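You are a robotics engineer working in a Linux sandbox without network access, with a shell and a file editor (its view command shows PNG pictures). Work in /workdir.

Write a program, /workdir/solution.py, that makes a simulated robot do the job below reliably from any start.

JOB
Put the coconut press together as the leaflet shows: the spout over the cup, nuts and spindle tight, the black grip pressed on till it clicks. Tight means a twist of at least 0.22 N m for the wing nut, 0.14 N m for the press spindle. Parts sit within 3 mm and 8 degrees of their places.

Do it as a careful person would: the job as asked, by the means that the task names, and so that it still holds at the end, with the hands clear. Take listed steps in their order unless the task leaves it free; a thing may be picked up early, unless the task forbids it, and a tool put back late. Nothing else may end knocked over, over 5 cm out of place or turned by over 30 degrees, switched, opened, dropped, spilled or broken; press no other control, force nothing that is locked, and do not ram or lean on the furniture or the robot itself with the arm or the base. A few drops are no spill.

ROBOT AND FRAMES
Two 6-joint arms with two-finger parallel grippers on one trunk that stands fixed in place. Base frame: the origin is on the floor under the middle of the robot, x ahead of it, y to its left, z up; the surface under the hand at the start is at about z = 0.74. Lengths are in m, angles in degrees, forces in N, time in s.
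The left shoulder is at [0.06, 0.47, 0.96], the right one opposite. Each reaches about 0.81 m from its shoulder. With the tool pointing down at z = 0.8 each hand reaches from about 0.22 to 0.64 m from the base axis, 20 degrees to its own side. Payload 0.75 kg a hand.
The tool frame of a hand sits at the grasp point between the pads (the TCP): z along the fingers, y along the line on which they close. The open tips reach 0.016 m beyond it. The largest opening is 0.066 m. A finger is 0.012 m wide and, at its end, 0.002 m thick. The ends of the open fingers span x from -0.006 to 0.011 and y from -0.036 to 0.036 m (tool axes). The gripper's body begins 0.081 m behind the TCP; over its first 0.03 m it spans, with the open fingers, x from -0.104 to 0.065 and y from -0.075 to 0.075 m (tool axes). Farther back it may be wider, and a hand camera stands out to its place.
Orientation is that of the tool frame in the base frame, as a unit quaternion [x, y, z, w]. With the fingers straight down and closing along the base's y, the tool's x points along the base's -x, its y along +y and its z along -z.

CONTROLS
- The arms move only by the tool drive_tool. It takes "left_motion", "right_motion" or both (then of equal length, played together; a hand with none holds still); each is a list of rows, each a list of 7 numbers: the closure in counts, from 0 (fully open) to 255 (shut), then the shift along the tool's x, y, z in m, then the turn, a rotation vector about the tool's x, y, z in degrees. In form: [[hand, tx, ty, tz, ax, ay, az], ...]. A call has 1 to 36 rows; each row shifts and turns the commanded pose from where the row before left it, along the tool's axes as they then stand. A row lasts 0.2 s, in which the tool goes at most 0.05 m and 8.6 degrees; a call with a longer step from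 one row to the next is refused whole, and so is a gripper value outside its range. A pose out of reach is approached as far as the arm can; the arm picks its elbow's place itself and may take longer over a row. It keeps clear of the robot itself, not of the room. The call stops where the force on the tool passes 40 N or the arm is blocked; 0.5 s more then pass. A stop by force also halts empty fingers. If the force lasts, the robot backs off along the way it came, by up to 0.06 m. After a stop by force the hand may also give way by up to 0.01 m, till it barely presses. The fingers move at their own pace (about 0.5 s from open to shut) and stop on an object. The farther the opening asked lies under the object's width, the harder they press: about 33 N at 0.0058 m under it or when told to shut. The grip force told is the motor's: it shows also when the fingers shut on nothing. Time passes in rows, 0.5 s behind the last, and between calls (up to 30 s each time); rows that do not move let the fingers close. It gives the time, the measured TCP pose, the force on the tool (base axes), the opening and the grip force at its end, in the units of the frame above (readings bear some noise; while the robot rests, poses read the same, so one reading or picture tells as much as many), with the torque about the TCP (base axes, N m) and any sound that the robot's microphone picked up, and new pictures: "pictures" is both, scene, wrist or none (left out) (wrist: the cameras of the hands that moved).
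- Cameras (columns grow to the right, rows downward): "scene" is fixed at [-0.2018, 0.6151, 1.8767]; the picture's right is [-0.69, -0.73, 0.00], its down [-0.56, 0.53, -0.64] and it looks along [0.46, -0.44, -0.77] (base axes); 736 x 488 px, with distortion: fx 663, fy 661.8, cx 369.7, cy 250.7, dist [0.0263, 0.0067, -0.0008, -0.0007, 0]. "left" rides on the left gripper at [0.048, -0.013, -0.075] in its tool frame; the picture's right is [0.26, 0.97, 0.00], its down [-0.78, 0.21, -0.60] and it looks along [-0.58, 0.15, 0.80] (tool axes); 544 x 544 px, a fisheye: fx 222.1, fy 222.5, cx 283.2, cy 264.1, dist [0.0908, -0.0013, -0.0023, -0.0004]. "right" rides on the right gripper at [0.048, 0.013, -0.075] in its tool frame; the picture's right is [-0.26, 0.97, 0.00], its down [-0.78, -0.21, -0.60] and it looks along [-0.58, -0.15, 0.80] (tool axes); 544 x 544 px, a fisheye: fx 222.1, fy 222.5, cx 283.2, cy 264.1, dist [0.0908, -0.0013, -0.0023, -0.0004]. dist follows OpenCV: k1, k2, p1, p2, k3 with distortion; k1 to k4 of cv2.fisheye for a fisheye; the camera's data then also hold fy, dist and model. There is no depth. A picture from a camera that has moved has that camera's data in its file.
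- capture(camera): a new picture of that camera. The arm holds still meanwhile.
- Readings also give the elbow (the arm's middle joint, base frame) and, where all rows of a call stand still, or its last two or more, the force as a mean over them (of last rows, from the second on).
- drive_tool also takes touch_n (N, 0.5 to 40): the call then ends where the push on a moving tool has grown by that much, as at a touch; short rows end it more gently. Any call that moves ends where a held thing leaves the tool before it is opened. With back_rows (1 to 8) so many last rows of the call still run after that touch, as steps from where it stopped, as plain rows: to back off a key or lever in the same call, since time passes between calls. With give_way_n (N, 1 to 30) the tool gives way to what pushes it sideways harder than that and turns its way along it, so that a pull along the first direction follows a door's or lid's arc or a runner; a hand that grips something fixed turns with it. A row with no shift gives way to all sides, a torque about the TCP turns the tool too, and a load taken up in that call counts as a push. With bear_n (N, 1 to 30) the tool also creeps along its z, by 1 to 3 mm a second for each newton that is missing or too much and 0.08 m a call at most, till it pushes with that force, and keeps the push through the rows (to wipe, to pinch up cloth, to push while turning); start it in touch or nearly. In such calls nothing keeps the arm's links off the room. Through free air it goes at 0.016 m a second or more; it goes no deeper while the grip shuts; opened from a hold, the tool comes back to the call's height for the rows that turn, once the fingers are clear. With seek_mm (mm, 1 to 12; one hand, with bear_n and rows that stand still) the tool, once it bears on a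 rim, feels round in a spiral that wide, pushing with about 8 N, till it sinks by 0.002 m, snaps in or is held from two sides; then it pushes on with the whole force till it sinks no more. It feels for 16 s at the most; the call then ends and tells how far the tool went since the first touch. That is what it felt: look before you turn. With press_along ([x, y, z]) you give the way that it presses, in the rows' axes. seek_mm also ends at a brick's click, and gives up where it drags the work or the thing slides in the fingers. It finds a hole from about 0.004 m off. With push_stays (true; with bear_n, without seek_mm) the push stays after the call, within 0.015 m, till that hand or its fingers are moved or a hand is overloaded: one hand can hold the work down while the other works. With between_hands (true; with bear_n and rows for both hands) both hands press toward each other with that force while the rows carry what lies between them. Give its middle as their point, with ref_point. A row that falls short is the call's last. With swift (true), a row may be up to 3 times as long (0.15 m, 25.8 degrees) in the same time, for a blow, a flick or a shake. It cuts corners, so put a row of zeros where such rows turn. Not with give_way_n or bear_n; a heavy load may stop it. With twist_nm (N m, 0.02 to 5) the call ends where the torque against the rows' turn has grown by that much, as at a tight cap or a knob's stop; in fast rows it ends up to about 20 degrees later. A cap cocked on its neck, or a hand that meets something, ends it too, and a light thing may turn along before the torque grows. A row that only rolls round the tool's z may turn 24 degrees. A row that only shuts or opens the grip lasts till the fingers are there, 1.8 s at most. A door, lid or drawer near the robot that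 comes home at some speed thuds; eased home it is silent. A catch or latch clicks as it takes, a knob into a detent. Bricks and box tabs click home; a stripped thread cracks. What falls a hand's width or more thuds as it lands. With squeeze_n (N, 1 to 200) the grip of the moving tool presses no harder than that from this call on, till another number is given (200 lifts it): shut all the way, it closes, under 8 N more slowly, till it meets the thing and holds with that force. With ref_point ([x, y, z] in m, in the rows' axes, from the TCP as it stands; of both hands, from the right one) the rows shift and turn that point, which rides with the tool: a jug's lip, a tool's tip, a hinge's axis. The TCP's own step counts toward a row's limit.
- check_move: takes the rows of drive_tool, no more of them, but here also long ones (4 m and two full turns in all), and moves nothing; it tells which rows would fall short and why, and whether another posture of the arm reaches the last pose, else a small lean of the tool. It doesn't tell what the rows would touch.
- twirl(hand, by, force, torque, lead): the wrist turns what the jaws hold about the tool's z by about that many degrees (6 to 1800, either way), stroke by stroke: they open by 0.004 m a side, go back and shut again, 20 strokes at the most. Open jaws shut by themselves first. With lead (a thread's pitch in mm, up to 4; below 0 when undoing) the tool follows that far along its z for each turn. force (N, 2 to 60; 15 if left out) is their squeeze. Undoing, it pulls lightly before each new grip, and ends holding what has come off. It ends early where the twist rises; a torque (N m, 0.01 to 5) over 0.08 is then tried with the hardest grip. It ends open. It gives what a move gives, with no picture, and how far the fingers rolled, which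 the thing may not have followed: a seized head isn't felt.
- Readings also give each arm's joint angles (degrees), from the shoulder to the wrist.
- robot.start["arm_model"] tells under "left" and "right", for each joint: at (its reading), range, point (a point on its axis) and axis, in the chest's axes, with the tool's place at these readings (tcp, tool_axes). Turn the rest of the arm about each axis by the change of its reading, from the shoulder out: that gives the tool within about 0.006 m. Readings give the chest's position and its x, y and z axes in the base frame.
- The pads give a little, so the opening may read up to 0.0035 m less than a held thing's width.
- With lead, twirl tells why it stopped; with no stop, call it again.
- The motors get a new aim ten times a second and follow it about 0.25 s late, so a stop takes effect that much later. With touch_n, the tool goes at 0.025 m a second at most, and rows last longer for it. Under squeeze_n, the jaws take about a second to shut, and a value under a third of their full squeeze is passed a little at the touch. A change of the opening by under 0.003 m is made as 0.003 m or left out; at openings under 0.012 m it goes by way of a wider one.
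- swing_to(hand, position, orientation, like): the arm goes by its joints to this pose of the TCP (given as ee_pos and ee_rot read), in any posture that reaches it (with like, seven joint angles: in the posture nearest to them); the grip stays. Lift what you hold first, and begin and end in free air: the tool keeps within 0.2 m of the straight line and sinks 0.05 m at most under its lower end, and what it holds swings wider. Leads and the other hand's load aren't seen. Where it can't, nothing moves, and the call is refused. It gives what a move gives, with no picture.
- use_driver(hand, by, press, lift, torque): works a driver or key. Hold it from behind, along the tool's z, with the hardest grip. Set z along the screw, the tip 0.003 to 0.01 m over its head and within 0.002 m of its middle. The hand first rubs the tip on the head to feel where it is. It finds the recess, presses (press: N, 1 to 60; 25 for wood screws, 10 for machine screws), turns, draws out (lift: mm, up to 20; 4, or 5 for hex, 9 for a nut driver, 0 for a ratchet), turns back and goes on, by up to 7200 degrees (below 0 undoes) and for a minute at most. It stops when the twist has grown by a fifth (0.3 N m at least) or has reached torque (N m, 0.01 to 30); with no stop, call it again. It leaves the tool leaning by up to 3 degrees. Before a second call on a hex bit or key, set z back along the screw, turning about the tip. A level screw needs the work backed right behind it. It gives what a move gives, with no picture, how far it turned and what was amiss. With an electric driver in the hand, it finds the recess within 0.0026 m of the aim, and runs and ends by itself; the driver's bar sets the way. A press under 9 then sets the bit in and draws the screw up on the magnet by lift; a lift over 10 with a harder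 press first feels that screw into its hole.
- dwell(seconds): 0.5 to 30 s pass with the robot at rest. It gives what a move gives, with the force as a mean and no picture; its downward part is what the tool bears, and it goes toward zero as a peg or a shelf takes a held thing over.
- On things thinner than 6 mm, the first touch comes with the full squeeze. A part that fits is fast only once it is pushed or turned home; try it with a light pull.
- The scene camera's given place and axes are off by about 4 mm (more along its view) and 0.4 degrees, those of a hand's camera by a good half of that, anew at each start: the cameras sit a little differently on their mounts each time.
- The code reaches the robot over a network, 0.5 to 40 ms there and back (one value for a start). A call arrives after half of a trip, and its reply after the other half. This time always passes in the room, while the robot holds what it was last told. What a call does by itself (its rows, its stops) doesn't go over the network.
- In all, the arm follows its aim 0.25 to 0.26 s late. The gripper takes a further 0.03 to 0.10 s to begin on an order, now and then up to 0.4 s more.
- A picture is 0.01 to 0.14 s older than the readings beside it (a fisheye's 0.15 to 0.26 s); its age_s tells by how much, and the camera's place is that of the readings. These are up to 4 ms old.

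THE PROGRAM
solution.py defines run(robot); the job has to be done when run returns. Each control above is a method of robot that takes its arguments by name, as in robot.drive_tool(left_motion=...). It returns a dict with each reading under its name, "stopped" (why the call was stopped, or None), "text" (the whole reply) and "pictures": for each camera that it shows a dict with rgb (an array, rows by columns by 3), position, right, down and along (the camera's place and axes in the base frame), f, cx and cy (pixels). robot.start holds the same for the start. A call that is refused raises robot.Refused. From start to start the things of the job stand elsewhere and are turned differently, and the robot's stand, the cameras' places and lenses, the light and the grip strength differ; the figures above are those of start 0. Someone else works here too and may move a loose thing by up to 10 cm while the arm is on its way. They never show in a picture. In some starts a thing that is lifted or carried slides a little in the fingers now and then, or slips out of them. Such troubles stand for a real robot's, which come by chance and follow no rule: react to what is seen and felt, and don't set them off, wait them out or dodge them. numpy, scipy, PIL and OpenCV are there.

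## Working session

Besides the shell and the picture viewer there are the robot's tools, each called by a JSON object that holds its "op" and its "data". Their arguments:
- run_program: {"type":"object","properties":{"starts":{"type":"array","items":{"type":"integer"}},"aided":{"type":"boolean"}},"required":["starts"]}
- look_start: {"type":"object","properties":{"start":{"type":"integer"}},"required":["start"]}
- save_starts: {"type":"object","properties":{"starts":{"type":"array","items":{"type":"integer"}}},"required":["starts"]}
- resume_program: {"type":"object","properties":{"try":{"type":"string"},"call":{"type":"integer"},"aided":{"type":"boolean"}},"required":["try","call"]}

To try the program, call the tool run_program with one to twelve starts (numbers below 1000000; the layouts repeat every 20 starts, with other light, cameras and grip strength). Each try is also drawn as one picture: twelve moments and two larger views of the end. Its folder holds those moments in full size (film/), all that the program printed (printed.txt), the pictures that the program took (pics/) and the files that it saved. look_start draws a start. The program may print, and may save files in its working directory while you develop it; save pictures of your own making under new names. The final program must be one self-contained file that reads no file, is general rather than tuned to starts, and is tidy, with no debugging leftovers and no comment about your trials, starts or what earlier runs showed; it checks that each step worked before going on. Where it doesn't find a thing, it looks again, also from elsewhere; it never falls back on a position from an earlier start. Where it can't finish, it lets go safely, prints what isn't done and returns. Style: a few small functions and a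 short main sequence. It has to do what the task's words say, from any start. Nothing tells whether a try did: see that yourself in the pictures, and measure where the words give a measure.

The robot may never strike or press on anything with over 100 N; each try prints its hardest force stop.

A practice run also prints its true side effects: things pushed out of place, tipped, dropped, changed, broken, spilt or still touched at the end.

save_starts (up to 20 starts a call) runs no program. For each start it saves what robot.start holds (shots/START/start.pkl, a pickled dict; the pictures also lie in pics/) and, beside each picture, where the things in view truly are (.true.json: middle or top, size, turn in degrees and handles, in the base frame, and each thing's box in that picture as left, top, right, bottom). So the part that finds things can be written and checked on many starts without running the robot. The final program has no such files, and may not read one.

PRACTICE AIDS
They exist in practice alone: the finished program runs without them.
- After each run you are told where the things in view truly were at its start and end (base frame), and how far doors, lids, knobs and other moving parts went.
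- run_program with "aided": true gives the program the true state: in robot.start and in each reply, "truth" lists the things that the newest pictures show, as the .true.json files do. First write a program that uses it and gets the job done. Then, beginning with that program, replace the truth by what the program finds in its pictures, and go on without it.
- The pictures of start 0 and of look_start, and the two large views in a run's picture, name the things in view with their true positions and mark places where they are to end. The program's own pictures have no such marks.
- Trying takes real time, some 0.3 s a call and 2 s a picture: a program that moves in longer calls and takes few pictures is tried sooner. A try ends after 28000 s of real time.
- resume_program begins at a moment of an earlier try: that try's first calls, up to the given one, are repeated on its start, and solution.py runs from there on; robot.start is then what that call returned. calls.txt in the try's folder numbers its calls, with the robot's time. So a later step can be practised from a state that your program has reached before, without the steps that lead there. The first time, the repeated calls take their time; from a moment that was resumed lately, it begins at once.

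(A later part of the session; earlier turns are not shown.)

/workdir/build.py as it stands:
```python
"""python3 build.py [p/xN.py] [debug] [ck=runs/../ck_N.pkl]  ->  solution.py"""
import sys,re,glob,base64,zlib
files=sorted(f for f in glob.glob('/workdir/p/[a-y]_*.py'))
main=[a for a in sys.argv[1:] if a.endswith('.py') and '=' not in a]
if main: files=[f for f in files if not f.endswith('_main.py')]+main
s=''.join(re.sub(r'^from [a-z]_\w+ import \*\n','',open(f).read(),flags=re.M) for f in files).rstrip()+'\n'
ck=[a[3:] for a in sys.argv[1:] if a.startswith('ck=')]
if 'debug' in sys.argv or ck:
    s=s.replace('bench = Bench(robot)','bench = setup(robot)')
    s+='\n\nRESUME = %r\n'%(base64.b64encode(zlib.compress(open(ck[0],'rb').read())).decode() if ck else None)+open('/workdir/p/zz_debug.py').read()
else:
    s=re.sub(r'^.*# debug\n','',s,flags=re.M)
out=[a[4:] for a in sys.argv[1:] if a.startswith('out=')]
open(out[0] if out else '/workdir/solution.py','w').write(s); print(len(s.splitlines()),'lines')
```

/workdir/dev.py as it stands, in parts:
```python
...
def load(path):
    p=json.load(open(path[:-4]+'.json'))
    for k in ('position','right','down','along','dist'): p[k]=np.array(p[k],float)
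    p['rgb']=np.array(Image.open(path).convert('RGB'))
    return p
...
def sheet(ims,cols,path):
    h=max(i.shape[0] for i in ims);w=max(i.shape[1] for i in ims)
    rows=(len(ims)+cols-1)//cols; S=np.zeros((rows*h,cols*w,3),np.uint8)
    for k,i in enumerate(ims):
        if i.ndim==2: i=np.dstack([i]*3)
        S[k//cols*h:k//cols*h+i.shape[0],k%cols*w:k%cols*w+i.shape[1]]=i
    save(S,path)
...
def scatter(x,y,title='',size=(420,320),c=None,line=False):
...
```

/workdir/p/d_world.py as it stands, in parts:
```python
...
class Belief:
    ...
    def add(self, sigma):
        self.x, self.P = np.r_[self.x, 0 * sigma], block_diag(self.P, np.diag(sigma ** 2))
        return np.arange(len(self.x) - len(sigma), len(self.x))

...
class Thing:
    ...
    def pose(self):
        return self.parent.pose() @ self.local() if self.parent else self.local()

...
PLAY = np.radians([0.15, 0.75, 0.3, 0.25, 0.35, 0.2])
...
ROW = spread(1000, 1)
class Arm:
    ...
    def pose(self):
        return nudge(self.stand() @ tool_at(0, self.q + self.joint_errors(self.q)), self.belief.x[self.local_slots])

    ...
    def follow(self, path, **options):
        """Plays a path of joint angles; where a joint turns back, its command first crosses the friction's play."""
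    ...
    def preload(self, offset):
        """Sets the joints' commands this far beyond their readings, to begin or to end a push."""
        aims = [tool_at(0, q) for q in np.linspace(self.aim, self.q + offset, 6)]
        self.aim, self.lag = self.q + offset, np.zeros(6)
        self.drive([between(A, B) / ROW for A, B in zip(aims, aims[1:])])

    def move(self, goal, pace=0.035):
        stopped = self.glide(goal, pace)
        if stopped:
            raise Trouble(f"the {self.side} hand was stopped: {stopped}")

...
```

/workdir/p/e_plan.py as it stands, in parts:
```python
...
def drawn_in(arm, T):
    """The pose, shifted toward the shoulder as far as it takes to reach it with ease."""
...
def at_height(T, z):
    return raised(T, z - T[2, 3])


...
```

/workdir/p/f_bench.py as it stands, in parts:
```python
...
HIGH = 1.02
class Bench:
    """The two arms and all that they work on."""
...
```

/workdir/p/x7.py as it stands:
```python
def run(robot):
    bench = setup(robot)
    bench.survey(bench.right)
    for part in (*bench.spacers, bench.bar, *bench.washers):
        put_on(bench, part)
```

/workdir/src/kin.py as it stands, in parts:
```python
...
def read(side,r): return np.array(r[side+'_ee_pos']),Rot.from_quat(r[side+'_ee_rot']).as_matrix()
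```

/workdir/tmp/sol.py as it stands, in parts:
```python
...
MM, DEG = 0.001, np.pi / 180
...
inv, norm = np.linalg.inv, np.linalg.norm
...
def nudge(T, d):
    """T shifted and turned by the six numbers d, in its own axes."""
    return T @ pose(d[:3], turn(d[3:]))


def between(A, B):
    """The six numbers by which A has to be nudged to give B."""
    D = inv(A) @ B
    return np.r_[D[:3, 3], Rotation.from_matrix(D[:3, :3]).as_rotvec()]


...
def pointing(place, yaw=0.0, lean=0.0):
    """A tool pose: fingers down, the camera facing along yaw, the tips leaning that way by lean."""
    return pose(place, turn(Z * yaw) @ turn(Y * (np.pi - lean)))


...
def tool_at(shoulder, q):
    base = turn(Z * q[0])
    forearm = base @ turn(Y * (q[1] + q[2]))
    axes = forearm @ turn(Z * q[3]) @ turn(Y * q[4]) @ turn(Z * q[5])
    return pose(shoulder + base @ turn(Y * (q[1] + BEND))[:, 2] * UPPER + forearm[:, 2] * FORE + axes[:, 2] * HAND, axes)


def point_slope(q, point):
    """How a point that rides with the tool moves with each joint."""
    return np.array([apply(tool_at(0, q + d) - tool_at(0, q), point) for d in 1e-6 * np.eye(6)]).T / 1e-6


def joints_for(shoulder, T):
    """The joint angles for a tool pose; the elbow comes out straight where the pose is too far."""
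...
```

```bash
cd /workdir; cat > tmp/fr.py <<'E'
from off import *
def jac(q):
    T=tool_at(0,q); J=np.zeros((6,6))
    for i,d in enumerate(1e-6*np.eye(6)):
        b=between(T,tool_at(0,q+d))/1e-6; J[:3,i]=T[:3,:3]@b[:3]; J[3:,i]=T[:3,:3]@b[3:]
    return J
def series(run,side):
    s,L=pickle.load(open(f'/workdir/runs/{run}/log.pkl','rb'))
    sh=np.add(s["chest position"], s["arm_model"][side]["point"][1])
    rd=lambda r: pose(r[side+"_ee_pos"], Rotation.from_quat(r[side+"_ee_rot"]).as_matrix())
    C=rd(s); out=[]; 
    for e in L:
        r=e['reply']; m=e['kw'].get(side+'_motion')
        if m is None: continue
        c0=joints_for(sh,C); path=[]
        for row in m: C=nudge(C,np.array(row[1:])*ROW); path.append(joints_for(sh,C))
        if r['stopped']: C=rd(r)
        q=joints_for(sh,rd(r)); w=np.r_[r[side+'_ft_force'],r[side+'_wrist_torque']]
        out.append(dict(n=e['n'],q=q,c=joints_for(sh,C),tau=-jac(q).T@w,path=np.array(path)-c0,stop=r['stopped'],gap=r[side+'_finger_gap']))
    return out
if __name__=='__main__':
    ims=[]
    for run,side,lo,hi in (('013_start0','right',250,372),('013_start0','left',50,250)):
        S=[o for o in series(run,side) if lo<=o['n']<=hi]
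        q=np.array([o['q'] for o in S]);c=np.array([o['c'] for o in S]);t=np.array([o['tau'] for o in S])
        dq=np.diff(q,axis=0)/DEG
        for i in range(6):
            col=np.where(abs(dq[:,i])<.03,2,(dq[:,i]>0)*1)
            ims.append(scatter((c-q)[1:,i]/DEG,np.clip(t[1:,i],-4,4),'%s j%d tau vs c-q'%(side,i),c=col))
    sheet(ims,3,'tmp/a.png')
E
python3 - < tmp/fr.py
```

```text
(no output)
```

View /workdir/tmp/a.png

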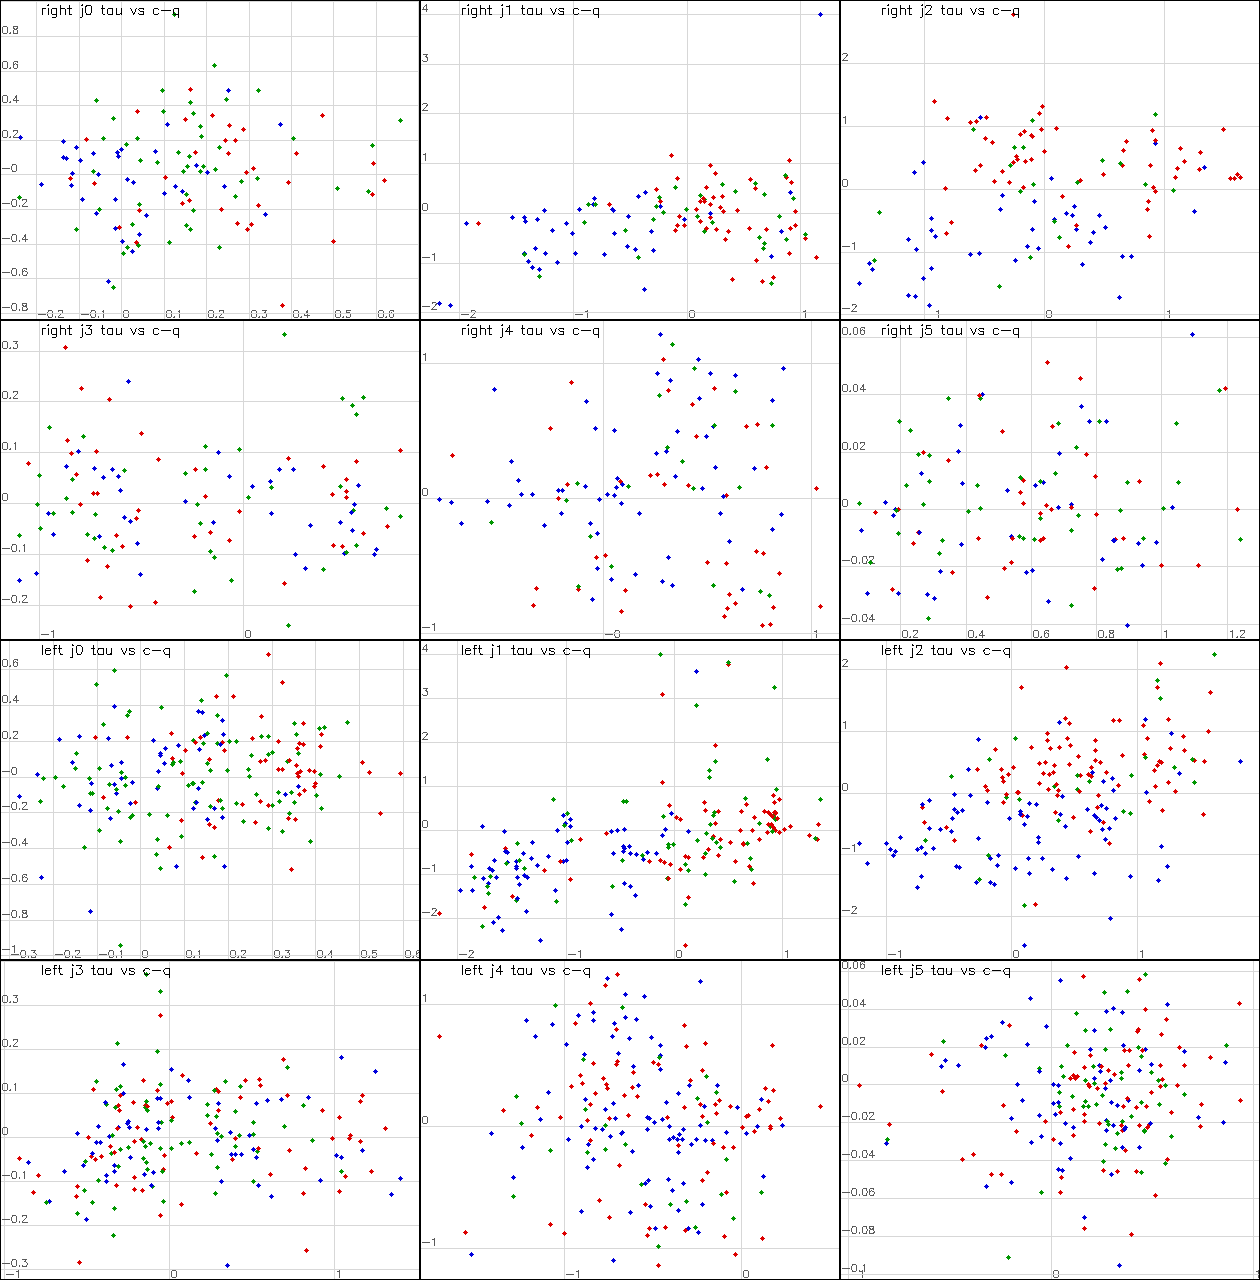

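```bash
cd /workdir; cat > tmp/fr2.py <<'E'
__name__='x'
exec(open('tmp/fr.py').read())
ims=[]
for run,side,lo,hi in (('013_start0','right',250,372),('013_start0','left',50,250),('011_start12','left',130,400)):
    S=[o for o in series(run,side) if lo<=o['n']<=hi]
    q=np.array([o['q'] for o in S])/DEG;c=np.array([o['c'] for o in S])/DEG
    if run[2]=='3' and side=='right':
        for k in range(1,len(S)):
            if 276<=S[k]['n']<=292 or 361<=S[k]['n']<=373 or 345<=S[k]['n']<=354: print(S[k]['n'],'dc',c[k]-c[k-1],'dq',q[k]-q[k-1],'c-q',c[k]-q[k])
    dq=np.diff(q,axis=0); e=c-q
    small=abs(dq).max(1)<4
    for i in range(6):
        # c-q relative to the mean over the local cluster
        grp=np.cumsum(~small); x=[];y=[]
        for g in set(grp):
            k=np.where((grp==g)&small)[0]
            if len(k)>=5:
                ee=e[k+1,i]; x+=list(dq[k,i]); y+=list(ee-(ee.max()+ee.min())/2)
        ims.append(scatter(np.clip(x,-1,1),y,'%s j%d  c-q vs dq'%(side,i),size=(420,230)))
sheet(ims,3,'tmp/a.png')
E
python3 - < tmp/fr2.py
```

```text
276 dc [0. 0. 0. 0. 0. 0.] dq [ 0.01  0.03 -0.06 -0.    0.04  0.01] c-q [ 0.4   0.87 -0.94 -0.28  0.76  0.74]
277 dc [-0.14  0.49  2.6   0.13 -2.47 -0.27] dq [-0.    0.42  2.08  0.08 -2.18  0.04] c-q [ 0.27  0.95 -0.42 -0.24  0.48  0.44]
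278 dc [-0.05  0.    0.2   0.    0.   -0.  ] dq [-0.01  0.01  0.08  0.   -0.09 -0.01] c-q [ 0.23  0.94 -0.29 -0.24  0.56  0.44]
279 dc [-0.04 -0.    0.14  0.   -0.   -0.  ] dq [-0.    0.24 -0.05 -0.02  0.06 -0.  ] c-q [ 0.19  0.69 -0.1  -0.22  0.5   0.44]
280 dc [-0.03 -1.56  0.13 -0.    0.    0.  ] dq [-0.02  0.    0.06 -0.01  0.19 -0.16] c-q [ 0.19 -0.87 -0.03 -0.21  0.31  0.6 ]
281 dc [-0.   -0.19 -0.74 -0.   -0.   -0.  ] dq [ 0.02 -0.05 -0.42 -0.03  0.05  0.04] c-q [ 0.16 -1.01 -0.35 -0.18  0.26  0.57]
282 dc [-0.01 -0.12  0.55 -0.   -0.    0.  ] dq [ 0.   -0.18  0.09 -0.04 -0.07 -0.  ] c-q [ 0.15 -0.95  0.1  -0.14  0.32  0.57]
283 dc [ 0.07 -0.    0.21  0.   -0.   -0.  ] dq [-0.   -0.12  0.42  0.04 -0.14  0.  ] c-q [ 0.22 -0.83 -0.11 -0.18  0.46  0.56]
284 dc [0. 0. 0. 0. 0. 0.] dq [-0.01 -0.02 -0.01  0.    0.02 -0.01] c-q [ 0.23 -0.81 -0.1  -0.18  0.44  0.57]
285 dc [ 0.06 -0.26  0.36  0.13 -0.37 -0.06] dq [ 0.05 -0.12  0.27 -0.1  -0.21  0.05] c-q [ 0.24 -0.94 -0.02  0.05  0.27  0.46]
286 dc [ 0.26  0.   -0.56 -0.    0.    0.  ] dq [ 0.21 -0.29 -0.04  0.02 -0.18  0.21] c-q [ 0.29 -0.66 -0.54  0.03  0.46  0.25]
287 dc [-0.3   1.35  0.77  0.    0.    0.  ] dq [-0.07  0.01  0.39  0.09 -0.09 -0.2 ] c-q [ 0.06  0.68 -0.16 -0.07  0.54  0.45]
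288 dc [-0.15  0.13 -0.51 -0.   -0.   -0.  ] dq [-0.13  0.44 -0.62 -0.01  0.43 -0.14] c-q [ 0.04  0.36 -0.05 -0.06  0.11  0.59]
289 dc [-0.05 -1.4   2.73  0.19 -2.49  0.15] dq [-0.01 -0.23  2.72 -0.05 -2.65  0.16] c-q [ 0.01 -0.81 -0.04  0.18  0.26  0.58]
290 dc [ -0.01   2.74   9.36   0.12 -10.6   -0.09] dq [  0.02   1.32   9.01   0.07 -10.27   0.29] c-q [-0.02  0.6   0.3   0.22 -0.06  0.19]
291 dc [0. 0. 0. 0. 0. 0.] dq [ 0.    0.01  0.02 -0.   -0.03  0.  ] c-q [-0.02  0.6   0.28  0.23 -0.03  0.19]
292 dc [0. 0. 0. 0. 0. 0.] dq [ 0.05  0.04  0.28 -0.11 -0.38  0.07] c-q [-0.06  0.55  0.    0.33  0.34  0.12]
345 dc [0. 0. 0. 0. 0. 0.] dq [-0.01  0.01  0.05 -0.   -0.06 -0.01] c-q [ 0.04 -0.24  1.59 -0.87 -0.73  1.01]
346 dc [-0.23 -0.65  0.45 -0.   -1.69  0.  ] dq [-0.05  0.01  0.74 -0.14 -1.98  0.36] c-q [-0.14 -0.9   1.3  -0.73 -0.45  0.65]
347 dc [ 0.35 -0.49 -0.37 -0.   -0.    0.  ] dq [-0.   -0.07  0.07  0.06 -0.1  -0.03] c-q [ 0.22 -1.33  0.86 -0.8  -0.34  0.68]
348 dc [ 0.03 -0.47 -0.04  0.    0.    0.  ] dq [ 0.04  0.03 -0.51  0.07  0.38 -0.  ] c-q [ 0.21 -1.83  1.33 -0.86 -0.73  0.68]
349 dc [-0.17 -0.35  0.3  -0.    0.   -0.  ] dq [-0.04 -0.24  0.14  0.19 -0.2  -0.13] c-q [ 0.08 -1.94  1.5  -1.05 -0.53  0.82]
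350 dc [ 0.17  4.01  0.28 -0.22 -2.87  0.49] dq [ 0.21  2.16  0.47 -0.26 -2.99  0.54] c-q [ 0.03 -0.09  1.3  -1.01 -0.41  0.77]
351 dc [-0.28  0.22  0.26 -0.   -0.    0.  ] dq [-0.12  0.2   0.69 -0.02 -0.38 -0.26] c-q [-0.13 -0.07  0.88 -1.   -0.03  1.03]
352 dc [-0.05  0.15 -0.88  0.    0.7   0.  ] dq [-0.17  0.11 -0.65 -0.    0.8  -0.01] c-q [-0.01 -0.02  0.65 -1.   -0.12  1.04]
353 dc [ 0.3   0.   -0.26 -0.    0.   -0.  ] dq [ 0.    0.08 -0.34  0.01 -0.   -0.01] c-q [ 0.28 -0.1   0.72 -1.01 -0.12  1.05]
354 dc [0.11 0.   0.49 0.   0.   0.  ] dq [ 0.24 -0.    0.05 -0.2   0.    0.51] c-q [ 0.15 -0.1   1.17 -0.81 -0.13  0.54]
361 dc [  4.64  32.52 -45.19   1.09  13.92   4.87] dq [  4.98  31.34 -44.26   0.68  13.6    5.04] c-q [ 0.25  0.76 -1.13  0.56  0.64  0.44]
362 dc [0. 0. 0. 0. 0. 0.] dq [ 0.01  0.02 -0.05 -0.    0.03  0.01] c-q [ 0.25  0.74 -1.08  0.56  0.6   0.43]
363 dc [-0.39  1.42  0.68  0.44 -1.34 -0.72] dq [-0.09  1.76 -0.02  0.48 -1.07 -0.57] c-q [-0.05  0.4  -0.38  0.51  0.33  0.28]
364 dc [-0.31 -1.75  0.52 -0.   -0.    0.  ] dq [-0.25 -0.1   0.25  0.07  0.   -0.  ] c-q [-0.12 -1.25 -0.1   0.44  0.33  0.28]
365 dc [-0.1  -0.47  0.26 -0.   -0.    0.  ] dq [-0.11 -0.42  0.27  0.05  0.04 -0.  ] c-q [-0.11 -1.3  -0.11  0.4   0.29  0.29]
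366 dc [0. 0. 0. 0. 0. 0.] dq [ 0.   -0.   -0.02  0.    0.02 -0.  ] c-q [-0.11 -1.3  -0.09  0.4   0.27  0.29]
367 dc [ 0.27  1.96 -1.47 -0.39  1.08 -0.17] dq [-0.03 -0.08 -0.1  -0.12  0.5  -0.27] c-q [ 0.19  0.74 -1.46  0.13  0.85  0.38]
368 dc [ 0.09  0.4  -0.53 -0.   -0.    0.  ] dq [ 0.04  0.47 -1.03 -0.13  0.26  0.04] c-q [ 0.24  0.66 -0.96  0.26  0.58  0.35]
369 dc [ 0.11  0.    0.36  0.    0.   -0.  ] dq [ 0.07  0.03  0.22 -0.04 -0.14 -0.03] c-q [ 0.27  0.64 -0.82  0.3   0.73  0.38]
370 dc [ 0.06 -0.    0.17 -0.   -0.    0.  ] dq [ 0.03 -0.03  0.16  0.1  -0.09  0.14] c-q [ 0.3   0.67 -0.81  0.2   0.81  0.24]
371 dc [-0.16  0.    0.09  0.   -0.    0.  ] dq [ 0.01 -0.01  0.06 -0.   -0.05  0.01] c-q [ 0.12  0.68 -0.78  0.2   0.86  0.23]
372 dc [-0.16 -0.    0.08 -0.   -0.    0.  ] dq [ 0.01  0.07 -0.08 -0.04  0.12  0.01] c-q [-0.04  0.61 -0.62  0.25  0.74  0.22]
```

View /workdir/tmp/a.png

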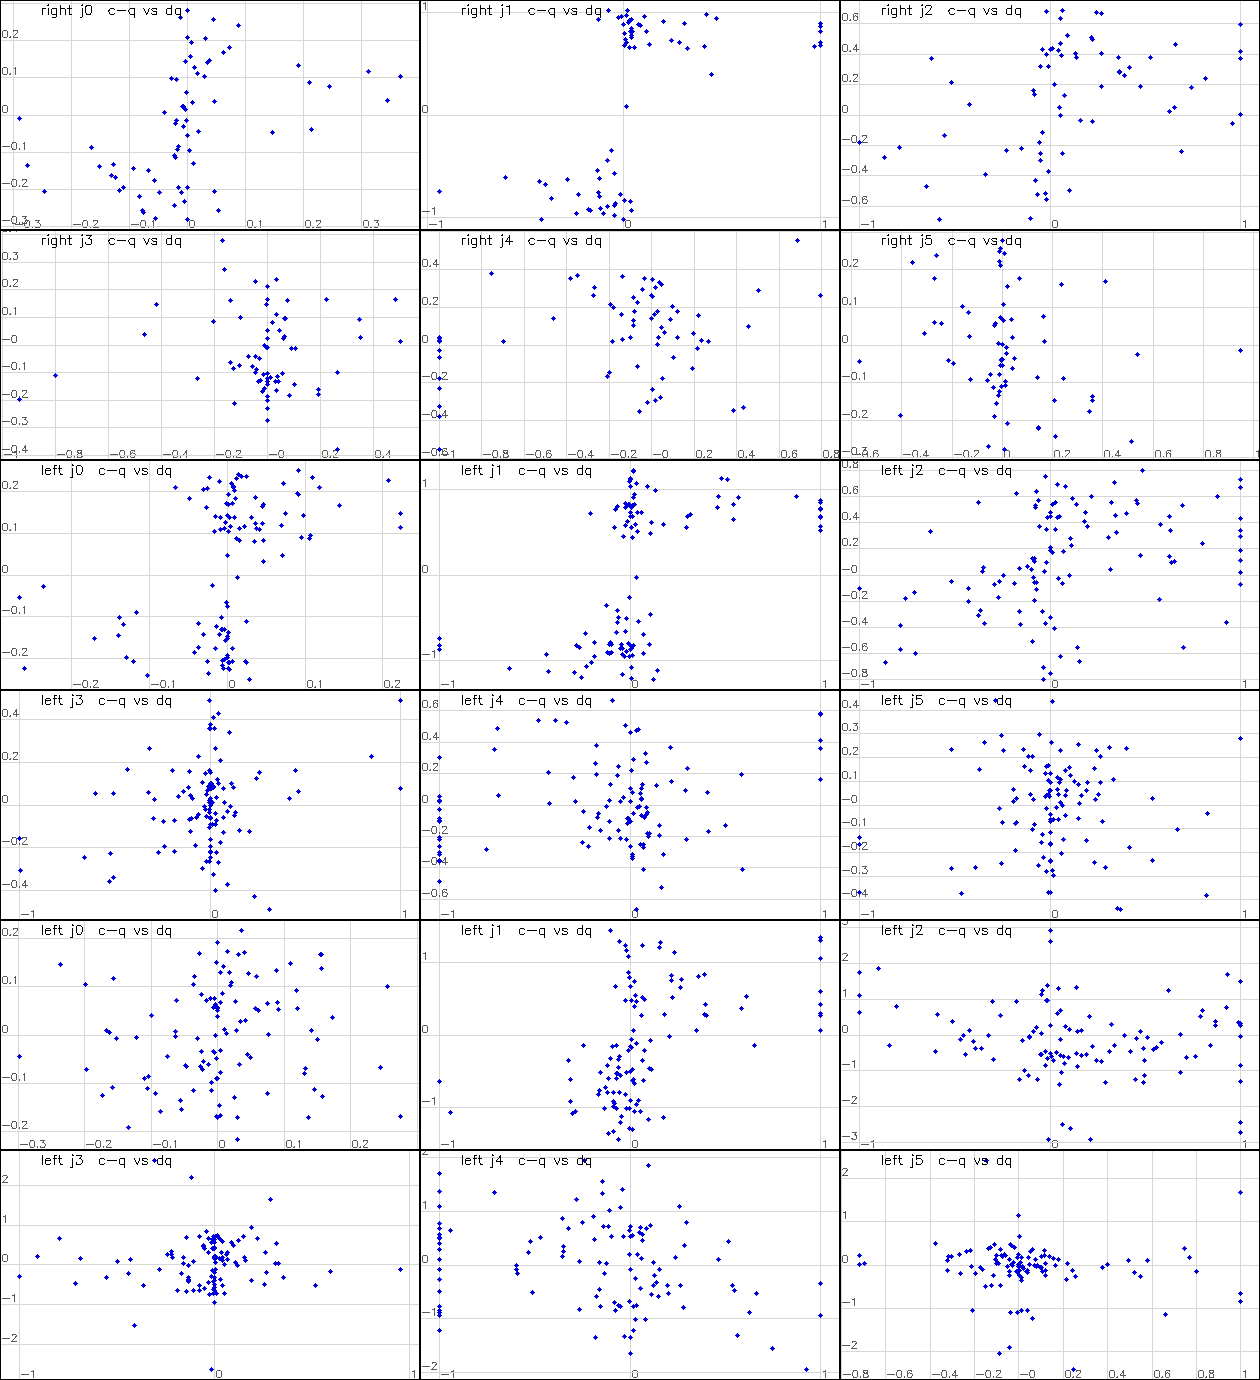

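```bash
cd /workdir; cat > p/x9.py <<'E'
def relax(arm):
    arm.preload(arm.aim - arm.q - arm.lag * PLAY)


def run(robot):
    bench = Bench(robot)
    arm = bench.right
    arm.move(drawn_in(arm, at_height(arm.pose(), HIGH + 0.01)))
    home = pointing((0.40, -0.11, 0.99), 2.5)
    rng = np.random.default_rng(1)
    for name, joints, shares, rel in (("02", [0, 2], (0.5, 0.85, 1), 0), ("04", [0, 4], (0.5, 0.85, 1), 0), ("34", [3, 4], (0.5, 0.85, 1), 0),
                                      ("04 relax", [0, 4], (0.5, 0.85, 1), 1), ("34 relax", [3, 4], (0.5, 0.85, 1), 1), ("34 slow", [3, 4], (0.2, .4, .6, .8, 1, 1), 0)):
        out = []
        for k in range(8):
            arm.move(pose(rng.normal(size=3) * [0.01, 0.01, 0] + [0, 0, 0.02]) @ home)
            goal = pose(rng.normal(size=3) * [0.003, 0.003, 0]) @ home
            arm.move(goal, 0.01)
            errs = []
            for _ in range(6):
                miss = (goal - arm.pose())[:3, 3]
                errs.append(norm(miss[:2]) * 1e3)
                if norm(miss[:2]) < 0.0004:
                    break
                step = np.zeros(6)
                step[joints] = np.linalg.solve(point_slope(arm.q, np.zeros(3))[:2, joints], miss[:2])
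                step *= abs(step) > 0.03 * DEG
                arm.follow([arm.q + s * step for s in shares])
                if rel:
                    relax(arm)
            p0 = arm.pose()[:3, 3]
            if k % 2:
                relax(arm)
            drift = []
            for _ in range(3):
                arm.follow([arm.q + s * np.array([0, 0.3 * DEG, 0, 0, 0, 0]) for s in (0.5, 1)])
                d = (arm.pose()[:3, 3] - p0) * 1e3
                drift.append((round(norm(d[:2]), 1), round(d[2], 1)))
            print(name, np.round(errs, 1), "relaxed" if k % 2 else "", np.ravel(drift))
E
python3 build.py p/x9.py debug
```

```text
1446 lines
```

{"op": "run_program", "data": {"starts": [4], "aided": true}}

```text
start 4: the program ran to its end; ended at 769 s after 541 calls; force stops 0; side effects: none; picture: runs/014_start4/film.png
truly, at the start (base frame, m): press frame middle [0.506, -0.003, 0.842], turned -165.0 degrees; milk cup middle [0.335, 0.28, 0.764], turned -94.0 degrees; milk strainer middle [0.353, 0.394, 0.755], turned -94.0 degrees; drip pan middle [0.52, 0.384, 0.757], turned -94.0 degrees; press basket middle [0.539, 0.258, 0.778], turned -94.0 degrees; plunger middle [0.437, 0.27, 0.762], turned -94.0 degrees; post spacer middle [0.507, -0.187, 0.763], turned -89.0 degrees; post spacer middle [0.508, -0.242, 0.763], turned -89.0 degrees; cross bar middle [0.584, -0.27, 0.75], turned -89.0 degrees; thick washer middle [0.437, -0.188, 0.757], turned -89.0 degrees; thick washer middle [0.438, -0.243, 0.757], turned -89.0 degrees; wing nut middle [0.362, -0.195, 0.754], turned -89.0 degrees; wing nut middle [0.364, -0.267, 0.754], turned -89.0 degrees; press spindle middle [0.51, -0.332, 0.776], turned -89.0 degrees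; star grip middle [0.415, -0.344, 0.757], turned -89.0 degrees; fittings tray middle [0.474, -0.273, 0.755], turned -89.0 degrees
truly, at the end (base frame, m): press frame middle [0.506, -0.003, 0.842], turned -165.0 degrees; milk cup middle [0.335, 0.28, 0.764], turned -94.0 degrees; milk strainer middle [0.353, 0.394, 0.755], turned -94.0 degrees; drip pan middle [0.52, 0.384, 0.757], turned -94.0 degrees; press basket middle [0.539, 0.258, 0.778], turned -94.0 degrees; plunger middle [0.437, 0.27, 0.762], turned -94.0 degrees; post spacer middle [0.507, -0.187, 0.763], turned -89.0 degrees; post spacer middle [0.508, -0.242, 0.763], turned -89.0 degrees; cross bar middle [0.584, -0.27, 0.75], turned -89.0 degrees; thick washer middle [0.437, -0.188, 0.757], turned -89.0 degrees; thick washer middle [0.438, -0.243, 0.757], turned -89.0 degrees; wing nut middle [0.362, -0.195, 0.754], turned -89.0 degrees; wing nut middle [0.364, -0.267, 0.754], turned -89.0 degrees; press spindle middle [0.51, -0.332, 0.776], turned -89.0 degrees; star grip middle [0.415, -0.344, 0.757], turned -89.0 degrees; fittings tray middle [0.474, -0.273, 0.755], turned -89.0 degrees
 0.2]  [ 1.4 -1.4  0.8 -1.7  0.9 -3.7]
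04 [0.9 2.3 0.8 0.9 0.2] relaxed [ 0.3 -2.7  0.3 -3.2  0.9 -8. ]
04 [2.4 2.  2.5 1.7 0.3]  [ 0.8 -2.7  0.8 -7.3  1.1 -9.4]
04 [1.2 2.7 0.2] relaxed [ 0.4 -0.7  0.3 -1.9  1.1 -7.6]
04 [0.8 2.1 0.6 1.9 1.4 0.7]  [ 1.1 -0.2  0.9 -2.   1.1 -4.8]
04 [1.2 3.2 0.6 0.5 1.1 0.6] relaxed [ 0.6 -1.   0.3 -2.7  0.1 -6.1]
34 [1.3 1.4 0.7 1.7 1.2 2.1]  [ 0.7 -0.8  0.9 -5.   1.1 -6.9]
34 [1.9 3.5 1.2 0.6 0.7 0.5] relaxed [ 0.2 -0.3  0.2 -2.6  0.2 -6.1]
34 [0.9 2.5 2.  1.1 0.5 1.7]  [ 1.1 -0.4  1.3 -2.1  0.4 -7.9]
34 [1.7 1.3 0.4] relaxed [ 0.4 -0.9  0.8 -3.9  0.6 -5.6]
34 [0.4]  [  1.1  -6.2   2.6 -11.6   2.9 -19. ]
34 [2.2 3.2 1.7 1.4 1.5 0.2] relaxed [ 1.1 -3.1  2.5 -4.8  1.6 -7.5]
34 [1.1 3.  0.5 3.  0.5 1.4]  [ 0.8 -2.5  0.9 -4.9  0.8 -8. ]
34 [1.3 1.1 0.2] relaxed [  1.9  -4.4   2.3  -9.1   1.8 -13.7]
04 relax [0.4]  [ 1.  -1.   0.8 -1.2  1.  -3.7]
04 relax [2.8 0.8 2.1 0.9 1.4 0.2] relaxed [  0.7  -5.3   1.4  -9.8   2.3 -14.7]
04 relax [1.7 1.1 1.4 1.2 0.8 1.2]  [ 0.8 -3.1  0.9 -3.5  0.2 -9.5]
04 relax [0.6 2.9 1.7 1.  0.4] relaxed [  1.6  -5.4   1.8 -12.6   2.4 -20.2]
04 relax [1.1 3.3 0.7 0.7 0.9 0.9]  [ 0.6 -1.9  1.2 -5.6  0.4 -7.7]
04 relax [2.6 5.  0.8 1.3 0.7 0.9] relaxed [ 0.6 -0.8  0.4 -1.8  0.6 -5.5]
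04 relax [1.5 3.  0.8 0.4]  [  0.2  -7.1   1.  -15.9   0.7 -22.6]
04 relax [2.8 2.6 0.9 1.  1.7 1.4] relaxed [ 0.5 -4.   0.9 -6.8  1.  -7.8]
34 relax [2.2 0.1]  [ 0.6 -1.9  0.7 -4.7  1.1 -6.7]
34 relax [0.2] relaxed [ 0.8 -1.3  1.  -2.9  0.5 -7.7]
34 relax [1.4 1.1 1.1 2.2 0.7 1.2]  [ 0.7 -3.3  0.9 -4.8  1.1 -7.8]
34 relax [1.1 3.7 2.3 0.2] relaxed [ 0.9 -1.9  1.1 -3.7  1.  -5.1]
34 relax [2.2 1.  1.5 1.  0.5 1.2]  [ 0.6 -4.1  0.9 -7.3  1.1 -9.7]
34 relax [1.7 1.8 1.1 0.7 0.1] relaxed [ 0.4  0.3  0.7 -3.3  1.3 -8.8]
34 relax [1.5 0.6 1.  1.4 1.2 1.5]  [ 0.4 -3.5  0.6 -4.3  0.8 -7.6]
34 relax [2.3 2.1 0.6 0.7 1.8 0.7] relaxed [ 0.3 -2.9  0.3 -5.4  0.7 -7.6]
34 slow [1.1 2.9 0.8 1.  0.4 1.6]  [ 1.3 -0.4  1.2 -3.2  1.6 -7. ]
34 slow [2.  1.3 0.7 2.1 1.2 0.8] relaxed [ 0.8 -2.   0.8 -5.3  1.4 -6.8]
34 slow [2.6 3.6 1.2 1.1 0.6 1.4]  [  0.1  -4.    0.6  -7.3   1.  -10.3]
34 slow [1.1 2.1 0.4] relaxed [  0.1  -1.8   0.6  -6.5   0.6 -12.7]
34 slow [0.9 0.3]  [  0.9  -4.4   0.9  -8.7   0.8 -12.1]
34 slow [1.7 4.1 0.8 0.6 0.8 0.9] relaxed [ 0.9 -3.7  0.7 -6.2  0.9 -7.8]
34 slow [1.1 1.3 1.4 2.3 1.1 0.3]  [ 1.  -1.1  0.7 -3.3  0.4 -6.8]
34 slow [1.5 0.9 2.  0.6 0.8 0.5] relaxed [  0.6  -3.1   0.3  -6.7   0.6 -11.5]
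calls 541 cpu 2
```

```bash
cd /workdir; cat runs/014_start4/printed.txt
```

```text
02 [1.2 0.5 0.4 0.5 0.4]  [  1.4  -3.9   1.4  -7.1   1.4 -10.1]
02 [1.3 0.6 1.  0.1] relaxed [ 0.8 -2.   0.8 -5.   1.  -6.6]
02 [1.  0.7 0.2]  [ 1.2 -0.4  1.4 -3.4  1.7 -4.9]
02 [1.  0.7 0.3] relaxed [  0.7  -4.    0.8  -7.4   0.9 -11.5]
02 [0.7 2.  1.2 1.1 1.1 0.4]  [  0.4  -4.    1.1  -7.3   0.9 -13.6]
02 [2.4 1.2 1.2 1.8 1.2 0.8] relaxed [  0.3  -5.5   0.5  -9.4   0.8 -12.3]
02 [2.  2.  0.8 3.2 2.  1. ]  [ 1.1 -0.5  1.1 -3.2  1.6 -4.5]
02 [1.3 1.4 0.7 1.3 1.2 1. ] relaxed [  1.1  -5.6   0.2 -10.    0.4 -15.4]
04 [1.6 1.2 0.4 2.5 0.3]  [ 1.8 -1.5  2.  -4.6  2.  -9.4]
04 [2.7 1.9 0.7 1.2 0.4] relaxed [  0.1  -2.1   1.1  -7.2   0.2 -12.3]
04 [1.9 3.5 1.2 0.8 0.2]  [ 1.4 -1.4  0.8 -1.7  0.9 -3.7]
04 [0.9 2.3 0.8 0.9 0.2] relaxed [ 0.3 -2.7  0.3 -3.2  0.9 -8. ]
04 [2.4 2.  2.5 1.7 0.3]  [ 0.8 -2.7  0.8 -7.3  1.1 -9.4]
04 [1.2 2.7 0.2] relaxed [ 0.4 -0.7  0.3 -1.9  1.1 -7.6]
04 [0.8 2.1 0.6 1.9 1.4 0.7]  [ 1.1 -0.2  0.9 -2.   1.1 -4.8]
04 [1.2 3.2 0.6 0.5 1.1 0.6] relaxed [ 0.6 -1.   0.3 -2.7  0.1 -6.1]
34 [1.3 1.4 0.7 1.7 1.2 2.1]  [ 0.7 -0.8  0.9 -5.   1.1 -6.9]
34 [1.9 3.5 1.2 0.6 0.7 0.5] relaxed [ 0.2 -0.3  0.2 -2.6  0.2 -6.1]
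34 [0.9 2.5 2.  1.1 0.5 1.7]  [ 1.1 -0.4  1.3 -2.1  0.4 -7.9]
34 [1.7 1.3 0.4] relaxed [ 0.4 -0.9  0.8 -3.9  0.6 -5.6]
34 [0.4]  [  1.1  -6.2   2.6 -11.6   2.9 -19. ]
34 [2.2 3.2 1.7 1.4 1.5 0.2] relaxed [ 1.1 -3.1  2.5 -4.8  1.6 -7.5]
34 [1.1 3.  0.5 3.  0.5 1.4]  [ 0.8 -2.5  0.9 -4.9  0.8 -8. ]
34 [1.3 1.1 0.2] relaxed [  1.9  -4.4   2.3  -9.1   1.8 -13.7]
04 relax [0.4]  [ 1.  -1.   0.8 -1.2  1.  -3.7]
04 relax [2.8 0.8 2.1 0.9 1.4 0.2] relaxed [  0.7  -5.3   1.4  -9.8   2.3 -14.7]
04 relax [1.7 1.1 1.4 1.2 0.8 1.2]  [ 0.8 -3.1  0.9 -3.5  0.2 -9.5]
04 relax [0.6 2.9 1.7 1.  0.4] relaxed [  1.6  -5.4   1.8 -12.6   2.4 -20.2]
04 relax [1.1 3.3 0.7 0.7 0.9 0.9]  [ 0.6 -1.9  1.2 -5.6  0.4 -7.7]
04 relax [2.6 5.  0.8 1.3 0.7 0.9] relaxed [ 0.6 -0.8  0.4 -1.8  0.6 -5.5]
04 relax [1.5 3.  0.8 0.4]  [  0.2  -7.1   1.  -15.9   0.7 -22.6]
04 relax [2.8 2.6 0.9 1.  1.7 1.4] relaxed [ 0.5 -4.   0.9 -6.8  1.  -7.8]
34 relax [2.2 0.1]  [ 0.6 -1.9  0.7 -4.7  1.1 -6.7]
34 relax [0.2] relaxed [ 0.8 -1.3  1.  -2.9  0.5 -7.7]
34 relax [1.4 1.1 1.1 2.2 0.7 1.2]  [ 0.7 -3.3  0.9 -4.8  1.1 -7.8]
34 relax [1.1 3.7 2.3 0.2] relaxed [ 0.9 -1.9  1.1 -3.7  1.  -5.1]
34 relax [2.2 1.  1.5 1.  0.5 1.2]  [ 0.6 -4.1  0.9 -7.3  1.1 -9.7]
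34 relax [1.7 1.8 1.1 0.7 0.1] relaxed [ 0.4  0.3  0.7 -3.3  1.3 -8.8]
34 relax [1.5 0.6 1.  1.4 1.2 1.5]  [ 0.4 -3.5  0.6 -4.3  0.8 -7.6]
34 relax [2.3 2.1 0.6 0.7 1.8 0.7] relaxed [ 0.3 -2.9  0.3 -5.4  0.7 -7.6]
34 slow [1.1 2.9 0.8 1.  0.4 1.6]  [ 1.3 -0.4  1.2 -3.2  1.6 -7. ]
34 slow [2.  1.3 0.7 2.1 1.2 0.8] relaxed [ 0.8 -2.   0.8 -5.3  1.4 -6.8]
34 slow [2.6 3.6 1.2 1.1 0.6 1.4]  [  0.1  -4.    0.6  -7.3   1.  -10.3]
34 slow [1.1 2.1 0.4] relaxed [  0.1  -1.8   0.6  -6.5   0.6 -12.7]
34 slow [0.9 0.3]  [  0.9  -4.4   0.9  -8.7   0.8 -12.1]
34 slow [1.7 4.1 0.8 0.6 0.8 0.9] relaxed [ 0.9 -3.7  0.7 -6.2  0.9 -7.8]
34 slow [1.1 1.3 1.4 2.3 1.1 0.3]  [ 1.  -1.1  0.7 -3.3  0.4 -6.8]
34 slow [1.5 0.9 2.  0.6 0.8 0.5] relaxed [  0.6  -3.1   0.3  -6.7   0.6 -11.5]
calls 541 cpu 2
```

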